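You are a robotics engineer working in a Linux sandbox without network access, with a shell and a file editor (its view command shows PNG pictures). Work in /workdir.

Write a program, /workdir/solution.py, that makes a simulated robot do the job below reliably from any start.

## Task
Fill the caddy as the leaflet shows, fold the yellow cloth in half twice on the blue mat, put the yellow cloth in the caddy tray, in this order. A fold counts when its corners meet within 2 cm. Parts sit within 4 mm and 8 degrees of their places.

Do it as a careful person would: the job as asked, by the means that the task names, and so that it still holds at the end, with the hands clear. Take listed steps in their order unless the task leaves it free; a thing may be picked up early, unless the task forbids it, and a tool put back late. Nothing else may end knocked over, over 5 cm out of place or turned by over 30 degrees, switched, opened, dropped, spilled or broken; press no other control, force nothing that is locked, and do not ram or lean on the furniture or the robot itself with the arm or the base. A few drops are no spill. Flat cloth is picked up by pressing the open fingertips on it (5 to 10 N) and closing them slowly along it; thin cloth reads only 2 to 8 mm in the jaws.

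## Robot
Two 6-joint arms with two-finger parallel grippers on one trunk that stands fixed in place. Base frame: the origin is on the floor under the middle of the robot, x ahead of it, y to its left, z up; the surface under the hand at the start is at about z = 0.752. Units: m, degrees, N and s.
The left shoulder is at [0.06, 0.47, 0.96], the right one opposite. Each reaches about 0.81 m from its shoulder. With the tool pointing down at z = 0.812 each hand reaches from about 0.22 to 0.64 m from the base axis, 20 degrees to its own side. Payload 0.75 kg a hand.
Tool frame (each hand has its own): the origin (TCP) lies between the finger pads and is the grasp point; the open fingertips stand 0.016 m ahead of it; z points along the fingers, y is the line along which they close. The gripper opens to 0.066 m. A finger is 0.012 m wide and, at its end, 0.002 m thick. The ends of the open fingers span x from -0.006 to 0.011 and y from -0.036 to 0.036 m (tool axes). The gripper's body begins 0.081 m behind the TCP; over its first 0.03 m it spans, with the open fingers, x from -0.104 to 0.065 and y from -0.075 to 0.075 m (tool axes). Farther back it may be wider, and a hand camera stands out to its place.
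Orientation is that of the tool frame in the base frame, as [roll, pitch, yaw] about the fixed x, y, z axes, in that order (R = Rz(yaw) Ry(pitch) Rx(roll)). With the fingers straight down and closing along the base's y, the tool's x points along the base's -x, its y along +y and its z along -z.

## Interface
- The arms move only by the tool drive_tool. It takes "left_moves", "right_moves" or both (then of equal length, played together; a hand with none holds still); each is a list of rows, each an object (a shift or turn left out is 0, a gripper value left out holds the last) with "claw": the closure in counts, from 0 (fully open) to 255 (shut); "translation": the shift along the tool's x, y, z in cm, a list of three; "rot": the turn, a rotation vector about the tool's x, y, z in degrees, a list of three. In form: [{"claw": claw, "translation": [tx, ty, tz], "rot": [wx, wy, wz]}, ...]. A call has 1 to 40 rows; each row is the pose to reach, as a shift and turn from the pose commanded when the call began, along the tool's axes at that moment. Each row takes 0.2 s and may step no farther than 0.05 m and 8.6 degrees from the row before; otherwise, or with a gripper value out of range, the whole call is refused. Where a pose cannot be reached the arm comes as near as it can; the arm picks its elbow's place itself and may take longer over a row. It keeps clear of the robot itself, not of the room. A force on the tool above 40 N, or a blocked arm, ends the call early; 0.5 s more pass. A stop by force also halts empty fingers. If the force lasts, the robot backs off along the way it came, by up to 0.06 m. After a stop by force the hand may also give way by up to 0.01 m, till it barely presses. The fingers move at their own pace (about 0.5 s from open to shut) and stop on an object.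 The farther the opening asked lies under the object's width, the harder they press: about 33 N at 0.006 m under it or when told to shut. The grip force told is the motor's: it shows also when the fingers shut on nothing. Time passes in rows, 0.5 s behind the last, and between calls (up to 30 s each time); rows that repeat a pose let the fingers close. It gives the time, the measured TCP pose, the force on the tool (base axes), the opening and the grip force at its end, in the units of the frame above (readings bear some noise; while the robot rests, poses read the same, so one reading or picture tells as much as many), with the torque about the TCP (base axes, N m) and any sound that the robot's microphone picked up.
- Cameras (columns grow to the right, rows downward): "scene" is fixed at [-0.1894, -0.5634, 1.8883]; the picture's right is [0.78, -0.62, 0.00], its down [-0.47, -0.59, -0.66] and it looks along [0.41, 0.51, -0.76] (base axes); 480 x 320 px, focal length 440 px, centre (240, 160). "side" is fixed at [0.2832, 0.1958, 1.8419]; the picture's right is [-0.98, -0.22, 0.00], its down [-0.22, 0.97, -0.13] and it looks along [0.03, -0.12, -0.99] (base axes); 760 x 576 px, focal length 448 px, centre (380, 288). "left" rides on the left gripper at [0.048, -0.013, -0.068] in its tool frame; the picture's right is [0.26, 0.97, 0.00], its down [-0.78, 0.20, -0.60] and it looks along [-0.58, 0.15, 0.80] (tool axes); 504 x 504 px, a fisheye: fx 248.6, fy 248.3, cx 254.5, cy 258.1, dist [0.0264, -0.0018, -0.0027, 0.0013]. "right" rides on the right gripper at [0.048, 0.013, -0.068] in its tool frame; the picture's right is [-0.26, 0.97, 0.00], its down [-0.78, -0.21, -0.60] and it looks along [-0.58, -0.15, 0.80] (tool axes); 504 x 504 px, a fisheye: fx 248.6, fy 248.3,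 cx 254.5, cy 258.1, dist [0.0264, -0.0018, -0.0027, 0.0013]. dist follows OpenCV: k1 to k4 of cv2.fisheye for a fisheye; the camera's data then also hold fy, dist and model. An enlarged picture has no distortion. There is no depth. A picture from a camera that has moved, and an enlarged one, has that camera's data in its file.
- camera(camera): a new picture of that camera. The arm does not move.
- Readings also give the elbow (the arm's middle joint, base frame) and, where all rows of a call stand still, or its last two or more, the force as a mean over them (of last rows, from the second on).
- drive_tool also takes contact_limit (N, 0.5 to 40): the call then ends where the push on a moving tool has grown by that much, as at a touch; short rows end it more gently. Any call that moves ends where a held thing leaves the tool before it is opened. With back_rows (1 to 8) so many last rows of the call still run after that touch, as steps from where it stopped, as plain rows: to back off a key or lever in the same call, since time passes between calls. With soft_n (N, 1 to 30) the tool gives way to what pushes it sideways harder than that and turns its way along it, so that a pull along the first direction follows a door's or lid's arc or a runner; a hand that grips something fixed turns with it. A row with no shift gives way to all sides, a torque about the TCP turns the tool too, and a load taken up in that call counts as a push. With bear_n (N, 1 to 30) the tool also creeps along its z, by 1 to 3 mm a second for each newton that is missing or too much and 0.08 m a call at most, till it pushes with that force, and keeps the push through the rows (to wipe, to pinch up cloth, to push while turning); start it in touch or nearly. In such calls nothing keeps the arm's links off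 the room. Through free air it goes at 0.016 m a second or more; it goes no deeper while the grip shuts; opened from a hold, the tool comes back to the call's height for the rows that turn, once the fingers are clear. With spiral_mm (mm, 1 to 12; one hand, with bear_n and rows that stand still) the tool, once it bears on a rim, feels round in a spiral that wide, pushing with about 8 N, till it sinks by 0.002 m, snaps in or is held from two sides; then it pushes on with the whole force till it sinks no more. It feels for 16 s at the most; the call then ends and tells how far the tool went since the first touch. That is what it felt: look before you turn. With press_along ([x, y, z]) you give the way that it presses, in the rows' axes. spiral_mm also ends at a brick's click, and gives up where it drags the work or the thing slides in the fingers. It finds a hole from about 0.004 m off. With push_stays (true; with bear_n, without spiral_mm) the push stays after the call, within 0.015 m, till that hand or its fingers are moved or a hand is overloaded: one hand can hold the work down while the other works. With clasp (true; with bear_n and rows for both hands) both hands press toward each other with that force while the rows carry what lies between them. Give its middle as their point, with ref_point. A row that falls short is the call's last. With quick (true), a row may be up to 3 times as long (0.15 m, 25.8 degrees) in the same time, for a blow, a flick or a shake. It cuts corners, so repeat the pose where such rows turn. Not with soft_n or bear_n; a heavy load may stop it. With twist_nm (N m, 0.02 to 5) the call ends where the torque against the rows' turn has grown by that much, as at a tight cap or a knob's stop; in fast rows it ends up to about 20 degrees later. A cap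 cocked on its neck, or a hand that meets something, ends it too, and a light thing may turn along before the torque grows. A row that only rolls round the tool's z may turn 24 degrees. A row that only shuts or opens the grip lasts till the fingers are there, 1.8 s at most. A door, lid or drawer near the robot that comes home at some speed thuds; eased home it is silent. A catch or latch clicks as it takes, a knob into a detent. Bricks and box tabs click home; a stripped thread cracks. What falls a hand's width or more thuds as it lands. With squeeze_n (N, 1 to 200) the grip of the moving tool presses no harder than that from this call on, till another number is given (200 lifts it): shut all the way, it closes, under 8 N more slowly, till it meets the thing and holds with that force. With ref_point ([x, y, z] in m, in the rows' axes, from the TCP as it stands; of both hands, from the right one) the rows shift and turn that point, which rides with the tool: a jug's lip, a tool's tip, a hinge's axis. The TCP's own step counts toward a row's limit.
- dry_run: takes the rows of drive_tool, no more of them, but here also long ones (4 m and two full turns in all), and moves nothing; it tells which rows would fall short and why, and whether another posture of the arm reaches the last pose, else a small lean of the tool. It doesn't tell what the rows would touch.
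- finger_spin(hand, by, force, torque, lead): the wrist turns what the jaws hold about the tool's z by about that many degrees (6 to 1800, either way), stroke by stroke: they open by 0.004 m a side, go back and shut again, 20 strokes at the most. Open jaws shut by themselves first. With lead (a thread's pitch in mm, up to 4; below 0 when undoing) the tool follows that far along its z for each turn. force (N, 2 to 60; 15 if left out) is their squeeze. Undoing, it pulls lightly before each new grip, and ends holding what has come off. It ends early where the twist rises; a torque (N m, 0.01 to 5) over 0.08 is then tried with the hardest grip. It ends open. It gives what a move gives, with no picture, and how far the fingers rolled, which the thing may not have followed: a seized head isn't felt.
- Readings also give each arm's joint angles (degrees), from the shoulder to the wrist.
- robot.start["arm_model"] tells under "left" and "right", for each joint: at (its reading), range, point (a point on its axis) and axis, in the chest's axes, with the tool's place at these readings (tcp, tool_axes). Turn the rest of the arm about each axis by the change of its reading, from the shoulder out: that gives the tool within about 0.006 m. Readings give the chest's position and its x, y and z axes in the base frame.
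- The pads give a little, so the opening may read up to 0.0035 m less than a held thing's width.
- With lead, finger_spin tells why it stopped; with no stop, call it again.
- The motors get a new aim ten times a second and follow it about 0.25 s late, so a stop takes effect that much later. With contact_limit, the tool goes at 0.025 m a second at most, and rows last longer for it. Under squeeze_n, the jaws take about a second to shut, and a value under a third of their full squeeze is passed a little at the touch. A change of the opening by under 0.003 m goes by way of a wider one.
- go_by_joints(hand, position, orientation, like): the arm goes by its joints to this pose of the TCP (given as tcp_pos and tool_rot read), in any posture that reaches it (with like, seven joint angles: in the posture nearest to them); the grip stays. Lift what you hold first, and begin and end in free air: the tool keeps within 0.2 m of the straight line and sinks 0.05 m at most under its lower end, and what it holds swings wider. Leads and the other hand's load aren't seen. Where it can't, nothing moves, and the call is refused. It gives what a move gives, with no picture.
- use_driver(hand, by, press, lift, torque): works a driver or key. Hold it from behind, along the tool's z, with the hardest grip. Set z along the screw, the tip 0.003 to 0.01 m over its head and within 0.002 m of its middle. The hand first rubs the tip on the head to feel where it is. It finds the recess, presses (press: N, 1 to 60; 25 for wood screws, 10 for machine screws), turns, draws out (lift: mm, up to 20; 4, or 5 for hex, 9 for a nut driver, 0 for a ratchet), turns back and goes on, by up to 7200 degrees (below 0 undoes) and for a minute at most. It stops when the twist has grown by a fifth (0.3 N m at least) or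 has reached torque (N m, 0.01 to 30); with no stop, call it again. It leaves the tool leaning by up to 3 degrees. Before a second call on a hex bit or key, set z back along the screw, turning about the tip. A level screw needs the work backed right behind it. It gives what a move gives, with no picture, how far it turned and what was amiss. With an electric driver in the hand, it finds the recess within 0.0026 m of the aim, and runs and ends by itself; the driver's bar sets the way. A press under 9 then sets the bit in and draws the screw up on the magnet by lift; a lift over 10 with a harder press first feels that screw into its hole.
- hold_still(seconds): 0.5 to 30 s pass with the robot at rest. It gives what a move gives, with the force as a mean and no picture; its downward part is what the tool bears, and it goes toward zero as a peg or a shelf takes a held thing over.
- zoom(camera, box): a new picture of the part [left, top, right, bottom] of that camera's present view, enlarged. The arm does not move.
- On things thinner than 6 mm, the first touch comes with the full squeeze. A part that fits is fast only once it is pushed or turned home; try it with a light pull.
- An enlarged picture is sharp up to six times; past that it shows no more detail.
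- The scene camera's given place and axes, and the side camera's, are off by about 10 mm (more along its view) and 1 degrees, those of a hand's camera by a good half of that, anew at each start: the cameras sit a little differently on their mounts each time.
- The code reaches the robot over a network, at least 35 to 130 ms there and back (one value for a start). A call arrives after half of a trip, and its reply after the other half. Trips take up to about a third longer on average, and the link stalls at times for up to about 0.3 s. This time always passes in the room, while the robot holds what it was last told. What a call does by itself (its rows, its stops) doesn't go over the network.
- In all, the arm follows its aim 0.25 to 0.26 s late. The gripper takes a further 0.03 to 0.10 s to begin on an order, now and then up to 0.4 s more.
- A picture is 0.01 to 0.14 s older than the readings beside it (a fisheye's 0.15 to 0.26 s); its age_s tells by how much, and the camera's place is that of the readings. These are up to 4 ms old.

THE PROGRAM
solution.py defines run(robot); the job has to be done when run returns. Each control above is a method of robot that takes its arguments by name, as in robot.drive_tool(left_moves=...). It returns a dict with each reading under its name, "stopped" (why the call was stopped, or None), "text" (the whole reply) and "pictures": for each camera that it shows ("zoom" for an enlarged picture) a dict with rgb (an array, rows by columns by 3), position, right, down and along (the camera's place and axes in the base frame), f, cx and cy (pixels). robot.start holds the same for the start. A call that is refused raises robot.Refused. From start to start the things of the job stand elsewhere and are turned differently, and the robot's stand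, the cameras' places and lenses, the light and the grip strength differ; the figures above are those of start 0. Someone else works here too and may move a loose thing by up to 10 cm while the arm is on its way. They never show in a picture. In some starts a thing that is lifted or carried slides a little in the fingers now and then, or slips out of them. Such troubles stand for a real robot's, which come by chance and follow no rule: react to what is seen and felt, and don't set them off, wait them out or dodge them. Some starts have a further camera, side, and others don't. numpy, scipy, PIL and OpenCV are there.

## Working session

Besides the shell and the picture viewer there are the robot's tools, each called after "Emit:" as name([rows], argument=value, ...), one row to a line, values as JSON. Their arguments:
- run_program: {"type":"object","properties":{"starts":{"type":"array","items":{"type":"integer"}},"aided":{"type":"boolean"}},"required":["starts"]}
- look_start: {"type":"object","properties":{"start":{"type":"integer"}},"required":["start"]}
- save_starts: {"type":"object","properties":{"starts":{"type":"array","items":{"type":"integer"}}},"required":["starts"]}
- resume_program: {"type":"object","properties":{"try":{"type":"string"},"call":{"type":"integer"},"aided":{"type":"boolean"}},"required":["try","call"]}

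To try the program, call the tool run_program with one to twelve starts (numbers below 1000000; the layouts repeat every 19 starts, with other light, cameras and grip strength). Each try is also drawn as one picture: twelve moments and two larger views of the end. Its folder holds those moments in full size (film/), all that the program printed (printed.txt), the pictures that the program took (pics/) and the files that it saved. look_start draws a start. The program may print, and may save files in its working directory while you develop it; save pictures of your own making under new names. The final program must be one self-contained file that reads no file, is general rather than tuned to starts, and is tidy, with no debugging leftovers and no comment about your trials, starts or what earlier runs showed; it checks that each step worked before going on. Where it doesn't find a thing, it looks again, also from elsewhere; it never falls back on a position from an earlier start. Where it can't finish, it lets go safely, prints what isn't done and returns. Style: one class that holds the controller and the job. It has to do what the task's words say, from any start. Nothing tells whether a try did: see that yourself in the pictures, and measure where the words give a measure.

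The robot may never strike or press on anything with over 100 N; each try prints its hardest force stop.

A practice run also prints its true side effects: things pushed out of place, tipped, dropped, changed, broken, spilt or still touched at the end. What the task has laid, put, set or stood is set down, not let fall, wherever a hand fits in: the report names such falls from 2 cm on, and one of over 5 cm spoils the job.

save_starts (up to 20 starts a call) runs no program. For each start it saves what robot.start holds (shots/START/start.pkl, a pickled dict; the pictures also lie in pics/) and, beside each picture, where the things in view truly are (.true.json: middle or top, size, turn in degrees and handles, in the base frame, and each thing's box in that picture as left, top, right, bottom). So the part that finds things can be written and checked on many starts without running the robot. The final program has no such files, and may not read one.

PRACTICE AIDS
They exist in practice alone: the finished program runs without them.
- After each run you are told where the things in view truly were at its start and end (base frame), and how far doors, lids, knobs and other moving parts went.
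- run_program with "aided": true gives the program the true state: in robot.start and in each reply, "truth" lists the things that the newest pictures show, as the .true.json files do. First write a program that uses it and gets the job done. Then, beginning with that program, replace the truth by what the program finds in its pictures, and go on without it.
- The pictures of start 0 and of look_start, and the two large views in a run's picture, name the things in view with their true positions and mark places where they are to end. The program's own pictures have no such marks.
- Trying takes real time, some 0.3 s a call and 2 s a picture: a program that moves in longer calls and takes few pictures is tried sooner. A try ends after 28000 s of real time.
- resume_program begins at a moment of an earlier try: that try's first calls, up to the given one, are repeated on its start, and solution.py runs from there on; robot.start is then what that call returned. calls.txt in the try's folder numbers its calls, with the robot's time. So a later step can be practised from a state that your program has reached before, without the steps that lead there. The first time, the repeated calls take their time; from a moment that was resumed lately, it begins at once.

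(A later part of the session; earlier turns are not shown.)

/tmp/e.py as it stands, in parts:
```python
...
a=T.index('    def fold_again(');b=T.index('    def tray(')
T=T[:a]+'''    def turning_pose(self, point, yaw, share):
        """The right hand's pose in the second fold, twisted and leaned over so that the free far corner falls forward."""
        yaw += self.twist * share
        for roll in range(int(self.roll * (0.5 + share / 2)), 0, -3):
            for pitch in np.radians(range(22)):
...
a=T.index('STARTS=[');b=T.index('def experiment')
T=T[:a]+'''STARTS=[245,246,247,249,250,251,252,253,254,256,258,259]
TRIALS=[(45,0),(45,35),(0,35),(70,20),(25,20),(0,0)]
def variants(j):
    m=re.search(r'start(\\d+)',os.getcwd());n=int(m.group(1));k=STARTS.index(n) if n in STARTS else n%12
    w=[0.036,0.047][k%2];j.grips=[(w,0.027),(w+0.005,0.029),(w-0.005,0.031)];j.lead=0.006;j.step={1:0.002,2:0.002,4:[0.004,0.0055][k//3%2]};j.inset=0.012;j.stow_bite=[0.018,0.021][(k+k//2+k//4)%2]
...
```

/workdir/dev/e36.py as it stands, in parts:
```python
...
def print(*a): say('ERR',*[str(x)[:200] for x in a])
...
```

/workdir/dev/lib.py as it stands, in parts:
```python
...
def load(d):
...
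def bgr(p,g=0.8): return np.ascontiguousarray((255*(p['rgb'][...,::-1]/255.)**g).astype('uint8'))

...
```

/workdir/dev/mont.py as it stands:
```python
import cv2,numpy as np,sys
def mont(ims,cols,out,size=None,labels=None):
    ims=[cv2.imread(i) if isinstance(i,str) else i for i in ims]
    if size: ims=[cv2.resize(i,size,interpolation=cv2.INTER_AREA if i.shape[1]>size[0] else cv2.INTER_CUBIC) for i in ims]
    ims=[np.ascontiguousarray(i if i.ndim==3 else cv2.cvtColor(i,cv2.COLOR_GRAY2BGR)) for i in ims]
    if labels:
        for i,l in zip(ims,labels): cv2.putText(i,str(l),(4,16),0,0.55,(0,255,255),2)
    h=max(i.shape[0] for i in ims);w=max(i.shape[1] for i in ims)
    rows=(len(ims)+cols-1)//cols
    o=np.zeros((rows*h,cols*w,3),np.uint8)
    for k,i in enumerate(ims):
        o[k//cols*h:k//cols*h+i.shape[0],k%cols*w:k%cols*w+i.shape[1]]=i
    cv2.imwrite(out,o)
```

Emit:
run_program(starts=[245,246,247,249,250,251,252,253,254,256,258,259], aided=true)

```text
start 245: the program ran to its end; ended at 1000 s after 561 calls; force stops 0; side effects: none; picture: runs/046_start245/film.png
truly, at the start (base frame, m): screen mist bottle middle [0.468, 0.25, 0.806], turned 37.0 degrees; dusting brush middle [0.417, 0.419, 0.796], turned -74.0 degrees; swab box middle [0.405, 0.296, 0.79], turned -64.0 degrees; lens pen middle [0.269, 0.305, 0.796], turned -76.0 degrees; dropper bottle middle [0.401, 0.344, 0.793], turned -160.0 degrees; yellow cloth middle [0.582, 0.351, 0.767], its own corners [[0.47, 0.416, 0.751], [0.478, 0.312, 0.751], [0.663, 0.249, 0.751], [0.667, 0.454, 0.751]], 38% lying open; blue mat top [0.47, 0.04, 0.752], turned -90.0 degrees; caddy tray top [0.405, -0.27, 0.754], turned -90.0 degrees; cleaning caddy middle [0.433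, -0.27, 0.767], turned -90.0 degrees; leaflet middle [0.783, -0.06, 0.883], turned -95.0 degrees
truly, at the end (base frame, m): screen mist bottle middle [0.533, -0.194, 0.81], turned -28.0 degrees; dusting brush middle [0.534, -0.238, 0.8], turned -118.0 degrees; swab box middle [0.533, -0.279, 0.794], turned -89.0 degrees; lens pen middle [0.533, -0.315, 0.8], turned -62.0 degrees; dropper bottle middle [0.533, -0.35, 0.797], turned 170.0 degrees; yellow cloth middle [0.425, 0.084, 0.765], its own corners [[0.41, -0.089, 0.753], [0.42, 0.085, 0.767], [0.401, 0.166, 0.756], [0.393, -0.021, 0.762]], 35% lying open; blue mat top [0.47, 0.04, 0.752], turned -90.0 degrees; caddy tray top [0.405, -0.27, 0.754], turned -90.0 degrees; cleaning caddy middle [0.433, -0.27, 0.767], turned -90.0 degrees; leaflet middle [0.783, -0.06, 0.883], turned -95.0 degrees

start 246: the program ran to its end; ended at 265 s after 159 calls; force stops 0; side effects: none; picture: runs/046_start246/film.png
truly, at the start (base frame, m): screen mist bottle middle [0.467, 0.236, 0.808], turned 46.0 degrees; dusting brush middle [0.317, 0.398, 0.796], turned 86.0 degrees; swab box middle [0.29, 0.506, 0.79], turned 117.0 degrees; lens pen middle [0.34, 0.5, 0.796], turned -83.0 degrees; dropper bottle middle [0.372, 0.375, 0.793], turned -39.0 degrees; yellow cloth middle [0.508, 0.421, 0.769], its own corners [[0.396, 0.459, 0.757], [0.432, 0.383, 0.751], [0.561, 0.335, 0.751], [0.571, 0.525, 0.751]], 34% lying open; blue mat top [0.42, 0.09, 0.752], turned -90.0 degrees; caddy tray top [0.355, -0.22, 0.754], turned -90.0 degrees; cleaning caddy middle [0.383, -0.22, 0.767], turned -90.0 degrees; spacer middle [0.655, -0.69, 0.77], turned 90.0 degrees; pin holder middle [0.535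, -0.78, 0.76], turned -90.0 degrees
truly, at the end (base frame, m): screen mist bottle middle [0.482, -0.146, 0.81], turned -62.0 degrees; dusting brush middle [0.483, -0.19, 0.8], turned 66.0 degrees; swab box middle [0.306, 0.344, 0.763], turned -22.0 degrees; lens pen middle [0.34, 0.5, 0.796], turned -83.0 degrees; dropper bottle middle [0.372, 0.375, 0.793], turned -39.0 degrees; yellow cloth middle [0.508, 0.421, 0.769], its own corners [[0.396, 0.459, 0.757], [0.432, 0.383, 0.751], [0.561, 0.335, 0.751], [0.571, 0.525, 0.751]], 34% lying open; blue mat top [0.42, 0.09, 0.752], turned -90.0 degrees; caddy tray top [0.355, -0.223, 0.754], turned -90.0 degrees; cleaning caddy middle [0.383, -0.222, 0.767], turned -90.0 degrees

start 247: the program ran to its end; ended at 843 s after 497 calls; force stops 0; side effects: none; picture: runs/046_start247/film.png
truly, at the start (base frame, m): screen mist bottle middle [0.328, 0.282, 0.806], turned -40.0 degrees; dusting brush middle [0.457, 0.287, 0.796], turned 64.0 degrees; swab box middle [0.379, 0.444, 0.79], turned 41.0 degrees; lens pen middle [0.291, 0.385, 0.796], turned -103.0 degrees; dropper bottle middle [0.282, 0.342, 0.793], turned -98.0 degrees; yellow cloth middle [0.582, 0.351, 0.767], its own corners [[0.47, 0.416, 0.751], [0.478, 0.311, 0.751], [0.663, 0.248, 0.751], [0.667, 0.454, 0.751]], 38% lying open; blue mat top [0.47, 0.04, 0.752], turned -90.0 degrees; caddy tray top [0.405, -0.27, 0.754], turned -90.0 degrees; cleaning caddy middle [0.433, -0.27, 0.767], turned -90.0 degrees
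truly, at the end (base frame, m): screen mist bottle middle [0.533, -0.193, 0.81], turned -100.0 degrees; dusting brush middle [0.532, -0.236, 0.8], turned 33.0 degrees; swab box middle [0.533, -0.277, 0.794], turned 0.0 degrees; lens pen middle [0.532, -0.314, 0.8], turned -73.0 degrees; dropper bottle middle [0.531, -0.35, 0.797], turned -111.0 degrees; yellow cloth middle [0.402, -0.271, 0.759], its own corners [[0.342, -0.201, 0.757], [0.346, -0.193, 0.768], [0.336, -0.201, 0.765], [0.34, -0.201, 0.755]], 27% lying open; blue mat top [0.47, 0.04, 0.752], turned -90.0 degrees; caddy tray top [0.405, -0.269, 0.754], turned -90.0 degrees; cleaning caddy middle [0.433, -0.27, 0.767], turned -90.0 degrees

start 249: the program ran to its end; ended at 873 s after 489 calls; force stops 0; side effects: none; picture: runs/046_start249/film.png
truly, at the start (base frame, m): screen mist bottle middle [0.309, 0.08, 0.808], turned -50.0 degrees; dusting brush middle [0.448, 0.271, 0.796], turned 77.0 degrees; swab box middle [0.318, 0.345, 0.79], turned -116.0 degrees; lens pen middle [0.498, 0.448, 0.796], turned -114.0 degrees; dropper bottle middle [0.386, 0.315, 0.793], turned 125.0 degrees; yellow cloth middle [0.582, 0.351, 0.767], its own corners [[0.47, 0.416, 0.751], [0.478, 0.312, 0.751], [0.663, 0.249, 0.751], [0.667, 0.454, 0.751]], 38% lying open; blue mat top [0.47, 0.04, 0.752], turned -90.0 degrees; caddy tray top [0.405, -0.27, 0.754], turned -90.0 degrees; cleaning caddy middle [0.433, -0.27, 0.767], turned -90.0 degrees
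truly, at the end (base frame, m): screen mist bottle middle [0.533, -0.194, 0.81], turned -80.0 degrees; dusting brush middle [0.532, -0.237, 0.8], turned 60.0 degrees; swab box middle [0.534, -0.277, 0.794], turned 180.0 degrees; lens pen middle [0.532, -0.314, 0.8], turned -143.0 degrees; dropper bottle middle [0.532, -0.351, 0.797], turned 95.0 degrees; yellow cloth middle [0.427, 0.087, 0.78], its own corners [[0.365, 0.087, 0.762], [0.387, 0.101, 0.757], [0.384, 0.16, 0.753], [0.383, 0.04, 0.753]], 17% lying open; blue mat top [0.47, 0.04, 0.752], turned -90.0 degrees; caddy tray top [0.405, -0.27, 0.754], turned -90.0 degrees; cleaning caddy middle [0.433, -0.27, 0.767], turned -90.0 degrees; leaflet middle [0.796, -0.008, 0.883], turned -87.0 degrees

start 250: the program ran to its end; ended at 953 s after 508 calls; force stops 0; side effects: none; picture: runs/046_start250/film.png
truly, at the start (base frame, m): screen mist bottle middle [0.319, 0.275, 0.806], turned 108.0 degrees; dusting brush middle [0.279, 0.461, 0.796], turned -12.0 degrees; swab box middle [0.307, 0.341, 0.79], turned 126.0 degrees; lens pen middle [0.364, 0.424, 0.796], turned -70.0 degrees; dropper bottle middle [0.374, 0.321, 0.793], turned -69.0 degrees; yellow cloth middle [0.585, 0.385, 0.767], its own corners [[0.476, 0.425, 0.757], [0.505, 0.346, 0.751], [0.647, 0.308, 0.751], [0.627, 0.471, 0.769]], 32% lying open; blue mat top [0.47, 0.04, 0.752], turned -90.0 degrees; caddy tray top [0.405, -0.27, 0.754], turned -90.0 degrees; cleaning caddy middle [0.433, -0.27, 0.767], turned -90.0 degrees
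truly, at the end (base frame, m): screen mist bottle middle [0.533, -0.194, 0.81], turned 62.0 degrees; dusting brush middle [0.532, -0.238, 0.8], turned -73.0 degrees; swab box middle [0.532, -0.279, 0.794], turned 89.0 degrees; lens pen middle [0.532, -0.316, 0.8], turned -85.0 degrees; dropper bottle middle [0.532, -0.351, 0.797], turned -97.0 degrees; yellow cloth middle [0.486, 0.081, 0.764], its own corners [[0.344, 0.041, 0.758], [0.469, 0.121, 0.768], [0.579, 0.089, 0.759], [0.494, -0.084, 0.753]], 38% lying open; blue mat top [0.47, 0.04, 0.752], turned -90.0 degrees; caddy tray top [0.405, -0.27, 0.754], turned -90.0 degrees; cleaning caddy middle [0.433, -0.27, 0.767], turned -90.0 degrees; leaflet middle [0.82, -0.065, 0.883], turned -77.0 degrees

start 251: the program ran to its end; ended at 1016 s after 579 calls; force stops 0; side effects: none; picture: runs/046_start251/film.png
truly, at the start (base frame, m): screen mist bottle middle [0.397, 0.139, 0.808], turned -129.0 degrees; dusting brush middle [0.408, 0.43, 0.796], turned 9.0 degrees; swab box middle [0.342, 0.28, 0.79], turned -170.0 degrees; lens pen middle [0.348, 0.427, 0.796], turned -99.0 degrees; dropper bottle middle [0.309, 0.351, 0.793], turned 77.0 degrees; yellow cloth middle [0.568, 0.377, 0.768], its own corners [[0.455, 0.386, 0.757], [0.493, 0.346, 0.751], [0.642, 0.327, 0.751], [0.588, 0.479, 0.774]], 28% lying open; blue mat top [0.47, 0.04, 0.752], turned -90.0 degrees; caddy tray top [0.405, -0.27, 0.754], turned -90.0 degrees; cleaning caddy middle [0.433, -0.27, 0.767], turned -90.0 degrees
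truly, at the end (base frame, m): screen mist bottle middle [0.533, -0.194, 0.81], turned -174.0 degrees; dusting brush middle [0.532, -0.237, 0.8], turned -52.0 degrees; swab box middle [0.533, -0.278, 0.794], turned 90.0 degrees; lens pen middle [0.534, -0.315, 0.8], turned -117.0 degrees; dropper bottle middle [0.532, -0.35, 0.797], turned 64.0 degrees; yellow cloth middle [0.408, 0.028, 0.774], its own corners [[0.341, -0.024, 0.753], [0.439, -0.071, 0.753], [0.383, 0.028, 0.753], [0.396, 0.071, 0.778]], 27% lying open; blue mat top [0.47, 0.04, 0.752], turned -90.0 degrees; caddy tray top [0.405, -0.27, 0.754], turned -90.0 degrees; cleaning caddy middle [0.433, -0.27, 0.767], turned -90.0 degrees; leaflet middle [0.809, -0.028, 0.883], turned -98.0 degrees

start 252: the program ran to its end; ended at 893 s after 493 calls; force stops 0; side effects: none; picture: runs/046_start252/film.png
truly, at the start (base frame, m): screen mist bottle middle [0.352, 0.346, 0.806], turned 40.0 degrees; dusting brush middle [0.432, 0.201, 0.798], turned 20.0 degrees; swab box middle [0.32, 0.443, 0.79], turned 56.0 degrees; lens pen middle [0.459, 0.452, 0.796], turned -94.0 degrees; dropper bottle middle [0.412, 0.281, 0.793], turned 120.0 degrees; yellow cloth middle [0.546, 0.358, 0.771], its own corners [[0.448, 0.422, 0.761], [0.464, 0.307, 0.751], [0.607, 0.245, 0.751], [0.543, 0.381, 0.806]], 27% lying open; blue mat top [0.47, 0.04, 0.752], turned -90.0 degrees; caddy tray top [0.405, -0.27, 0.754], turned -90.0 degrees; cleaning caddy middle [0.433, -0.27, 0.767], turned -90.0 degrees
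truly, at the end (base frame, m): screen mist bottle middle [0.533, -0.194, 0.81], turned -22.0 degrees; dusting brush middle [0.533, -0.236, 0.8], turned -1.0 degrees; swab box middle [0.532, -0.279, 0.794], turned 0.0 degrees; lens pen middle [0.532, -0.316, 0.8], turned -124.0 degrees; dropper bottle middle [0.533, -0.351, 0.797], turned 105.0 degrees; yellow cloth middle [0.448, 0.055, 0.755], its own corners [[0.476, -0.092, 0.775], [0.348, -0.079, 0.763], [0.334, 0.202, 0.761], [0.479, 0.136, 0.766]], 65% lying open; blue mat top [0.47, 0.04, 0.752], turned -90.0 degrees; caddy tray top [0.405, -0.27, 0.754], turned -90.0 degrees; cleaning caddy middle [0.433, -0.27, 0.767], turned -90.0 degrees; leaflet middle [0.818, 0.145, 0.883], turned -89.0 degrees

start 253: the program ran to its end; ended at 867 s after 485 calls; force stops 0; side effects: none; picture: runs/046_start253/film.png
truly, at the start (base frame, m): screen mist bottle middle [0.437, 0.314, 0.806], turned 14.0 degrees; dusting brush middle [0.35, 0.344, 0.796], turned 71.0 degrees; swab box middle [0.427, 0.429, 0.79], turned -172.0 degrees; lens pen middle [0.49, 0.274, 0.796], turned -92.0 degrees; dropper bottle middle [0.278, 0.436, 0.793], turned -10.0 degrees; yellow cloth middle [0.563, 0.367, 0.765], its own corners [[0.469, 0.422, 0.751], [0.485, 0.322, 0.751], [0.628, 0.254, 0.751], [0.522, 0.437, 0.754]], 27% lying open; blue mat top [0.47, 0.04, 0.752], turned -90.0 degrees; caddy tray top [0.405, -0.27, 0.754], turned -90.0 degrees; cleaning caddy middle [0.433, -0.27, 0.767], turned -90.0 degrees
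truly, at the end (base frame, m): screen mist bottle middle [0.532, -0.194, 0.81], turned -64.0 degrees; dusting brush middle [0.534, -0.237, 0.8], turned 39.0 degrees; swab box middle [0.533, -0.279, 0.794], turned 90.0 degrees; lens pen middle [0.534, -0.316, 0.8], turned -92.0 degrees; dropper bottle middle [0.533, -0.351, 0.797], turned -38.0 degrees; yellow cloth middle [0.449, 0.06, 0.757], its own corners [[0.484, -0.088, 0.779], [0.44, 0.169, 0.776], [0.344, 0.213, 0.753], [0.346, -0.07, 0.762]], 60% lying open; blue mat top [0.47, 0.04, 0.752], turned -90.0 degrees; caddy tray top [0.405, -0.27, 0.754], turned -90.0 degrees; cleaning caddy middle [0.433, -0.27, 0.767], turned -90.0 degrees; leaflet middle [0.81, 0.064, 0.883], turned -83.0 degrees

start 254: the program ran to its end; ended at 988 s after 535 calls; force stops 0; side effects: none; picture: runs/046_start254/film.png
truly, at the start (base frame, m): screen mist bottle middle [0.328, 0.137, 0.808], turned -43.0 degrees; dusting brush middle [0.274, 0.294, 0.796], turned -72.0 degrees; swab box middle [0.334, 0.259, 0.79], turned -111.0 degrees; lens pen middle [0.464, 0.374, 0.796], turned -89.0 degrees; dropper bottle middle [0.396, 0.298, 0.793], turned 156.0 degrees; yellow cloth middle [0.565, 0.364, 0.767], its own corners [[0.459, 0.415, 0.759], [0.502, 0.349, 0.751], [0.641, 0.293, 0.751], [0.637, 0.472, 0.751]], 27% lying open; blue mat top [0.47, 0.04, 0.752], turned -90.0 degrees; caddy tray top [0.405, -0.27, 0.754], turned -90.0 degrees; cleaning caddy middle [0.433, -0.27, 0.767], turned -90.0 degrees
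truly, at the end (base frame, m): screen mist bottle middle [0.532, -0.194, 0.81], turned -73.0 degrees; dusting brush middle [0.532, -0.237, 0.8], turned -88.0 degrees; swab box middle [0.532, -0.279, 0.794], turned 180.0 degrees; lens pen middle [0.532, -0.315, 0.8], turned -105.0 degrees; dropper bottle middle [0.532, -0.35, 0.797], turned 127.0 degrees; yellow cloth middle [0.418, 0.046, 0.769], its own corners [[0.318, 0.02, 0.753], [0.381, 0.107, 0.759], [0.409, 0.063, 0.753], [0.418, -0.032, 0.753]], 27% lying open; blue mat top [0.47, 0.04, 0.752], turned -90.0 degrees; caddy tray top [0.405, -0.27, 0.754], turned -90.0 degrees; cleaning caddy middle [0.433, -0.27, 0.767], turned -90.0 degrees

start 256: the program ran to its end; ended at 936 s after 488 calls; force stops 0; side effects: none; picture: runs/046_start256/film.png
truly, at the start (base frame, m): screen mist bottle middle [0.329, 0.314, 0.806], turned 25.0 degrees; dusting brush middle [0.288, 0.4, 0.796], turned -148.0 degrees; swab box middle [0.272, 0.264, 0.79], turned 23.0 degrees; lens pen middle [0.276, 0.343, 0.796], turned -79.0 degrees; dropper bottle middle [0.355, 0.259, 0.793], turned 159.0 degrees; yellow cloth middle [0.568, 0.346, 0.768], its own corners [[0.46, 0.405, 0.753], [0.487, 0.303, 0.751], [0.605, 0.237, 0.751], [0.634, 0.371, 0.788]], 29% lying open; blue mat top [0.47, 0.04, 0.752], turned -90.0 degrees; caddy tray top [0.405, -0.27, 0.754], turned -90.0 degrees; cleaning caddy middle [0.433, -0.27, 0.767], turned -90.0 degrees
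truly, at the end (base frame, m): screen mist bottle middle [0.533, -0.195, 0.81], turned -22.0 degrees; dusting brush middle [0.533, -0.238, 0.8], turned -149.0 degrees; swab box middle [0.531, -0.279, 0.794], turned 0.0 degrees; lens pen middle [0.532, -0.316, 0.8], turned -79.0 degrees; dropper bottle middle [0.53, -0.35, 0.797], turned 131.0 degrees; yellow cloth middle [0.516, 0.066, 0.766], its own corners [[0.582, -0.048, 0.767], [0.462, -0.091, 0.759], [0.476, 0.144, 0.753], [0.477, 0.147, 0.754]], 32% lying open; blue mat top [0.47, 0.04, 0.752], turned -90.0 degrees; caddy tray top [0.404, -0.27, 0.754], turned -90.0 degrees; cleaning caddy middle [0.432, -0.27, 0.767], turned -90.0 degrees; leaflet middle [0.853, 0.04, 0.883], turned -94.0 degrees

start 258: the program ran to its end; ended at 937 s after 499 calls; force stops 0; side effects: none; picture: runs/046_start258/film.png
truly, at the start (base frame, m): screen mist bottle middle [0.392, 0.364, 0.806], turned -75.0 degrees; dusting brush middle [0.398, 0.25, 0.796], turned 111.0 degrees; swab box middle [0.37, 0.425, 0.79], turned -139.0 degrees; lens pen middle [0.278, 0.266, 0.796], turned -86.0 degrees; dropper bottle middle [0.353, 0.07, 0.795], turned -131.0 degrees; yellow cloth middle [0.51, 0.315, 0.771], its own corners [[0.427, 0.397, 0.751], [0.447, 0.278, 0.751], [0.562, 0.232, 0.751], [0.518, 0.426, 0.756]], 24% lying open; blue mat top [0.42, -0.01, 0.752], turned -90.0 degrees; caddy tray top [0.355, -0.32, 0.754], turned -90.0 degrees; cleaning caddy middle [0.383, -0.32, 0.767], turned -90.0 degrees
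truly, at the end (base frame, m): screen mist bottle middle [0.483, -0.245, 0.81], turned -136.0 degrees; dusting brush middle [0.483, -0.286, 0.8], turned 79.0 degrees; swab box middle [0.482, -0.329, 0.794], turned 180.0 degrees; lens pen middle [0.482, -0.366, 0.8], turned -73.0 degrees; dropper bottle middle [0.481, -0.4, 0.797], turned -115.0 degrees; yellow cloth middle [0.388, 0.053, 0.759], its own corners [[0.383, -0.125, 0.757], [0.258, 0.128, 0.759], [0.431, 0.218, 0.751], [0.326, -0.014, 0.768]], 55% lying open; blue mat top [0.42, -0.01, 0.752], turned -90.0 degrees; caddy tray top [0.355, -0.32, 0.754], turned -90.0 degrees; cleaning caddy middle [0.383, -0.32, 0.767], turned -90.0 degrees

start 259: the program ran to its end; ended at 882 s after 496 calls; force stops 0; side effects: none; picture: runs/046_start259/film.png
truly, at the start (base frame, m): screen mist bottle middle [0.416, 0.318, 0.806], turned -24.0 degrees; dusting brush middle [0.297, 0.367, 0.796], turned 112.0 degrees; swab box middle [0.29, 0.263, 0.79], turned 45.0 degrees; lens pen middle [0.397, 0.414, 0.796], turned -84.0 degrees; dropper bottle middle [0.339, 0.253, 0.793], turned -88.0 degrees; yellow cloth middle [0.555, 0.346, 0.768], its own corners [[0.446, 0.408, 0.751], [0.489, 0.307, 0.751], [0.615, 0.236, 0.751], [0.535, 0.403, 0.789]], 30% lying open; blue mat top [0.47, 0.04, 0.752], turned -90.0 degrees; caddy tray top [0.405, -0.27, 0.754], turned -90.0 degrees; cleaning caddy middle [0.433, -0.27, 0.767], turned -90.0 degrees
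truly, at the end (base frame, m): screen mist bottle middle [0.534, -0.193, 0.81], turned -84.0 degrees; dusting brush middle [0.534, -0.238, 0.8], turned 111.0 degrees; swab box middle [0.534, -0.277, 0.794], turned -1.0 degrees; lens pen middle [0.532, -0.314, 0.8], turned -117.0 degrees; dropper bottle middle [0.532, -0.349, 0.797], turned -103.0 degrees; yellow cloth middle [0.444, 0.065, 0.758], its own corners [[0.437, 0.195, 0.761], [0.32, 0.193, 0.753], [0.386, -0.018, 0.763], [0.454, -0.043, 0.773]], 54% lying open; blue mat top [0.47, 0.04, 0.752], turned -90.0 degrees; caddy tray top [0.405, -0.269, 0.754], turned -90.0 degrees; cleaning caddy middle [0.433, -0.269, 0.767], turned -90.0 degrees; leaflet middle [0.87, 0.011, 0.883], turned -105.0 degrees
```

```bash
cd /workdir; python3 dev/r3.py 46 | cut -c1-330; tail -22 runs/046_start246/out.txt | cut -c1-220; cat > dev/t1.py <<'E'
from lib import *
import re
ims=[];lab=[]
for d in sorted(glob.glob(f'runs/{int(sys.argv[1]):03d}_*')):
    T=open(d+'/out.txt').read();M=list(re.finditer(r'peek trial -> 0 p(\d+) TRIAL (.*)\n(REL.*)',T))
    if not M: continue
    L=pickle.load(open(d+'/log.pkl','rb'))
    for m in M:
        p=L['pics'][int(m[1])];im=bgr(p,0.7);n=im.shape[0];ims.append(im[n//8:-n//8,n//8:-n//8]);lab.append('%s %s'%(d[-3:],p['label']));print(d[-3:],m[2],m[3][11:])
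mont(ims,8,'v/a.png',size=(245,245),labels=lab)
E
python3 dev/t1.py 46
```

```text
== 245 two 0.036 (45, 0) (0, 0) (0, 35) (45, 35) four 0.018 0.004 .
 F1 l(-17,-7,8)[0,0]3 ->[16,2] l(-1,-2,9)[0,1]2 =6; r(-4,8,-3)[0,0]3 =6; ok
   GRIP2 b27 gap2.3 [-2,-2,0,3,2,1] REJECT[107, 165, 141, 168] 38 p30
h..h TimeoutError
== 246                  ~~~~~~~~~~~~^^
  File "solution.py", line 1468, in fill_caddy
    self.place(item)
    ~~~~~~~~~~^^^^^^
  File "solution.py", line 1444, in place
    raise RuntimeError(f"the {item.name} could not be put into its socket")
RuntimeError: the swab box could not be put into its socket


== 247 two 0.036 (45, 35) (0, 0) (70, 20) (45, 0) four 0.021 0.004 ..
 F1 l(8,22,5)[0,0]7 ->[0,-19] l(5,7,8)[3,0]4 =9; r(-10,24,0)[-12,14]7 ->[14,-11] r(5,13,2)[0,0]4 =5; ok
   GRIP2 b27 gap1.7 [0,-1,3,-1,-2,-2] l(-15,-5,6)[0,0]3 ->[15,4] l(-4,-3,8)[0,3]4 =7; r(3,4,2)[0,0]2 =3; ok
   GRIP2 b29 gap2.3 [0,-1,1,0,-2,-2] (-10,-8,0)(-15,-2,13)(-22,-10,6)m24[19,-15]5 ->[21,-13] (2,-4,3)(4,2,15)(-6,-4,8)m15[3,2]1 =6; (2,-4,3)(4,2,15)(-6,-4,8)m15[-2,12]1 ->[1,7] (2,-3,2)(3,9,13)(-7,1,7)m16[-2,12]1 =11; ok
   GRIP4 b21 gap2.0 [1,-1,0,2,1,1] (1,0,2)(3,8,13)(-8,-3,7)m16[-3,17]0 ->[8,2] (2,0,2)(6,8,13)(-4,0,10)m16[-1,15]0 =15; ok END (2,0,2) (6,8,13) (-4,0,10) max 16

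== 249 two 0.047 (45, 35) (0, 0) (70, 20) (45, 0) four 0.018 0.0055 ..
 F1 l(3,10,6)[2,0]2 ->[-2,-8] l(-1,3,8)[0,0]1 =6; r(-2,13,2)[0,3]3 =6; ok
   GRIP2 b27 gap1.7 [-1,-1,2,2,0,-1] l(-2,1,8)[0,0]2 =5; r(5,6,2)[5,-2]5 ->[-5,5] r(0,12,2)[0,0]4 =4; ok
   GRIP2 b29 gap1.8 [-3,-2,-1,0,-1,-1] l(-1,1,8)[0,0]2 =5; r(0,7,2)[0,0]2 =3; ok
   GRIP2 b31 gap2.2 [-4,-5,1,3,0,0] (-24,-21,-2)(-14,0,7)(-26,-23,9)m35[21,-10]8 ->[22,-9] (-13,-14,2)(5,12,10)(-1,0,12)m32[0,0]4 ->[-9,-11] (-13,-14,0)(2,8,10)(-5,-7,12)m28[0,1]4 =8; (-13,-14,0)(2,8,10)(-5,-7,12)m28[-2,14]2 ->[3,-5] (-14,-14,0)(2,7,10)(-5,-10,11)m28[-3,16]2 =18; REJECT[148, 151, 133, 143] 21 p65
 TimeoutError
== 250 two 0.036 (0, 35) (0, 0) (25, 20) (45, 35) four 0.021 0.0055  !the cloth slipped or caughth.
 F1 l(-3,0,5)[0,0]1 =10; r(1,3,10)[3,0]0 =6; ok
   GRIP2 b27 gap2.3 [-1,-1,1,3,0,0] REJECT[155, 146, 133, 145] 7 p41
hh TimeoutError
== 251 two 0.047 (0, 35) (0, 0) (25, 20) (45, 35) four 0.018 0.0055 .
 F1 l(5,0,14)[5,-1]2 =9; r(3,8,5)[0,4]3 =7; ok
   GRIP2 b27 gap1.9 [-4,-4,1,2,2,2] l(4,-1,14)[4,0]4 =8; r(4,3,1)[5,0]2 ->[-5,11] r(0,10,4)[0,6]2 =8; ok
   GRIP2 b29 gap2.7 [-3,-2,1,1,1,0] REJECT[164, 150, 127, 144] 18 p40
h.
 F1 l(-1,-4,19)[0,0]2 =7; r(-20,8,6)[0,0]2 ->[14,8] r(-12,12,5)[0,0]1 =8; ok
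   GRIP2 b27 gap2.8 [-3,-3,0,3,1,0] REJECT[144, 151, 143, 136] 8 p77
 TimeoutError
== 252 two 0.036 (70, 20) (0, 0) (0, 35) (25, 20) four 0.018 0.004 .
 F1 l(7,5,9)[4,0]2 =11; r(0,8,13)[0,6]1 =9; ok
   GRIP2 b27 gap2.4 [-2,-1,0,3,0,-2] REJECT[142, 147, 147, 147] 13 p28
h.h. TimeoutError
== 253 two 0.047 (70, 20) (0, 0) (0, 35) (25, 20) four 0.021 0.004 ...
 F1 l(3,-3,2)[0,0]2 =7; r(-15,0,15)[0,0]3 ->[14,1] r(-1,-4,11)[6,5]2 =9; ok
   GRIP2 b27 gap10.5 [-3,-5,0,1,-1,-1] REJECT[301, 114, 295, 137] 14 p34
h. TimeoutError
== 254 two 0.036 (25, 20) (0, 0) (45, 35) (0, 35) four 0.018 0.004 h..h.
 F1 l(-2,-17,-5)[0,0]6 =5; r(-27,4,5)[22,3]20 ->[-21,3] r(-49,13,3)[0,0]3 ->[20,-4] r(-46,-10,-15)[0,0]6 =8; ok
   GRIP2 b27 gap2.2 [-4,-4,-2,1,1,0] REJECT[158, 159, 141, 128] 18 p61
 TimeoutError
== 256 two 0.047 (25, 20) (0, 0) (45, 35) (0, 35) four 0.021 0.0055 . !the cloth slipped or caughth !the hands would meeth !the hands would meeth. TimeoutError
== 258 two 0.036 (45, 35) (0, 35) (0, 0) (70, 20) four 0.021 0.0055 ..
 F1 l(-29,-12,12)[0,0]2 ->[27,4] l(1,-6,11)[1,6]2 =11; r(-8,-6,7)[0,0]2 ->[5,11] r(-5,1,0)[0,0]1 ->[3,5] r(-5,0,0)[0,0]2 ->[4,5] r(-3,2,0)[0,0]2 =4; ok
   GRIP2 b27 gap2.8 [-2,-3,-2,7,2,0] REJECT[134, 149, 144, 156] 16 p42
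h TimeoutError
== 259 two 0.047 (45, 35) (0, 35) (0, 0) (70, 20) four 0.018 0.0055 .
 F1 l(5,0,2)[0,0]3 =8; r(-4,7,16)[-1,10]3 ->[1,-7] r(-13,-7,13)[0,0]1 ->[6,3] r(-9,-5,11)[0,2]1 =6; ok
   GRIP2 b27 gap2.4 [-3,-2,4,4,-3,-3] REJECT[153, 150, 137, 142] 4 p34
hh. TimeoutError
 256.9 survey -> None p40
 256.9 next_step swab box -> (None, None, 'from', [-128.0, 216.0, 763.0], 'LYING') p40
 259.6 survey -> None p41
 259.6 next_step swab box -> (None, None, 'from', [-99.0, 290.0, 763.0], 'LYING') p41
 262.1 survey -> None p42
 262.1 next_step swab box -> (None, None, 'from', [-128.0, 216.0, 763.0], 'LYING') p42
 265.1 survey -> None p43
 265.1 next_step swab box -> (None, None, 'from', [-99.0, 290.0, 763.0], 'LYING') p43
Traceback (most recent call last):
  File "solution.py", line 1897, in run
    try: j = Dbg.begin(robot, globals().get('CK')); experiment(j)
                                                    ~~~~~~~~~~^^^
  File "solution.py", line 2007, in experiment
    j.get_ready();j.fill_caddy();j.park(*HANDS);j.checkpoint('filled');j.dump();os.rename('log.pkl','items.pkl');del j.pics[:]
                  ~~~~~~~~~~~~^^
  File "solution.py", line 1468, in fill_caddy
    self.place(item)
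    ~~~~~~~~~~^^^^^^
  File "solution.py", line 1444, in place
    raise RuntimeError(f"the {item.name} could not be put into its socket")
RuntimeError: the swab box could not be put into its socket

245 45 0 [   -2.     3. -1000.] (-39,-37,5) (4,-16,16) (11,-22,5) max 54
245 0 0 [   -1.    -7. -1000.] (-38,-37,4) (6,-16,13) (13,-13,5) max 56
245 0 35 [ 288. -188. -939.] (-38,-37,4) (3,-18,11) (13,-26,7) max 53
245 45 35 [ 284. -193. -939.] (-45,-39,4) (2,-14,14) (12,-25,5) max 59
247 45 35 [ 352. -240. -905.] (-9,-7,2) (-18,-23,16) (-12,-20,26) max 34
247 0 0 [    2.    -2. -1000.] (-10,-7,7) (-16,-25,26) (-5,-26,40) max 48
247 70 20 [ 171. -179. -969.] (-9,-7,2) (-17,-18,21) (-8,-18,35) max 40
247 45 0 [    7.     9. -1000.] (-9,-8,5) (-14,-20,24) (-4,-19,39) max 43
249 45 35 [ 149. -294. -944.] (-24,-19,4) (-7,-38,28) (-9,-42,28) max 51
249 0 0 [    0.    -2. -1000.] (-25,-19,5) (-5,-45,30) (-4,-51,32) max 60
249 70 20 [  -1. -168. -986.] (-24,-20,6) (-3,-38,34) (-4,-43,36) max 56
249 45 0 [    3.     2. -1000.] (-26,-21,6) (-3,-41,31) (-3,-46,33) max 56
250 0 35 [ 254. -240. -937.] (-12,-10,-4) (-6,-25,20) (-3,-27,19) max 33
250 0 0 [    0.     5. -1000.] (-11,-11,2) (4,-28,33) (5,-32,29) max 43
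250 25 20 [ 104. -175. -979.] (-10,-11,2) (2,-20,28) (12,-38,22) max 45
250 45 35 [ 250. -242. -938.] (-12,-12,3) (0,-9,28) (13,-28,21) max 37
251 0 35 [ 284. -138. -949.] (2,0,9) (2,-1,10) (6,-10,11) max 16
251 0 0 [   13.    24. -1000.] (5,-2,13) (0,-3,20) (9,-15,27) max 32
251 25 20 [ 264. -111. -958.] (4,0,11) (2,5,16) (7,-6,19) max 21
251 45 35 [ 285. -144. -948.] (1,3,1) (10,26,9) (48,-35,20) max 72
251 0 35 [ 322. -194. -927.] (-2,-6,17) (5,-3,13) (18,-21,21) max 34
251 0 0 [    3.    11. -1000.] (-2,-5,16) (2,-5,25) (21,-21,31) max 42
251 25 20 [ 274. -168. -947.] (-3,-4,16) (7,8,17) (18,-14,22) max 31
251 45 35 [ 319. -192. -928.] (-2,-3,12) (8,12,12) (22,-6,22) max 31
252 70 20 [   2. -172. -985.] (1,-2,9) (19,5,23) (28,-20,26) max 43
252 0 0 [    7.    14. -1000.] (-3,-4,10) (18,5,27) (28,-20,27) max 43
252 0 35 [ 104. -290. -951.] (-3,-4,10) (16,7,14) (23,-19,25) max 38
252 25 20 [  -9. -177. -984.] (-3,-4,8) (14,8,17) (21,-20,25) max 38
254 25 20 [  57. -174. -983.] (-2,-17,-5) (7,12,22) (45,-12,30) max 58
254 0 0 [   -1.    -4. -1000.] (-4,-18,-7) (5,8,25) (43,-17,26) max 57
254 45 35 [ 221. -240. -945.] (-5,-21,-6) (14,31,12) (43,6,24) max 62
254 0 35 [ 217. -239. -946.] (-5,-19,-4) (11,32,17) (42,7,30) max 63
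258 45 35 [  -6. -292. -956.] (-13,-12,8) (-3,-33,32) (-10,-34,18) max 46
258 0 35 [  -0. -290. -957.] (-13,-13,9) (-3,-31,29) (-10,-32,14) max 42
258 0 0 [    0.     2. -1000.] (-13,-13,9) (-2,-35,28) (-10,-31,15) max 44
258 70 20 [  -1. -169. -986.] (-24,-23,9) (-2,-32,29) (-10,-31,17) max 43
259 45 35 [ 268. -245. -932.] (4,-3,1) (3,-4,17) (9,-24,20) max 32
259 0 35 [ 268. -244. -932.] (5,-4,1) (5,-2,16) (11,-22,19) max 31
259 0 0 [   -5.    -8. -1000.] (5,-4,2) (7,-6,25) (6,-24,21) max 32
259 70 20 [ 104. -176. -979.] (5,-3,1) (6,9,23) (13,-8,23) max 27
```

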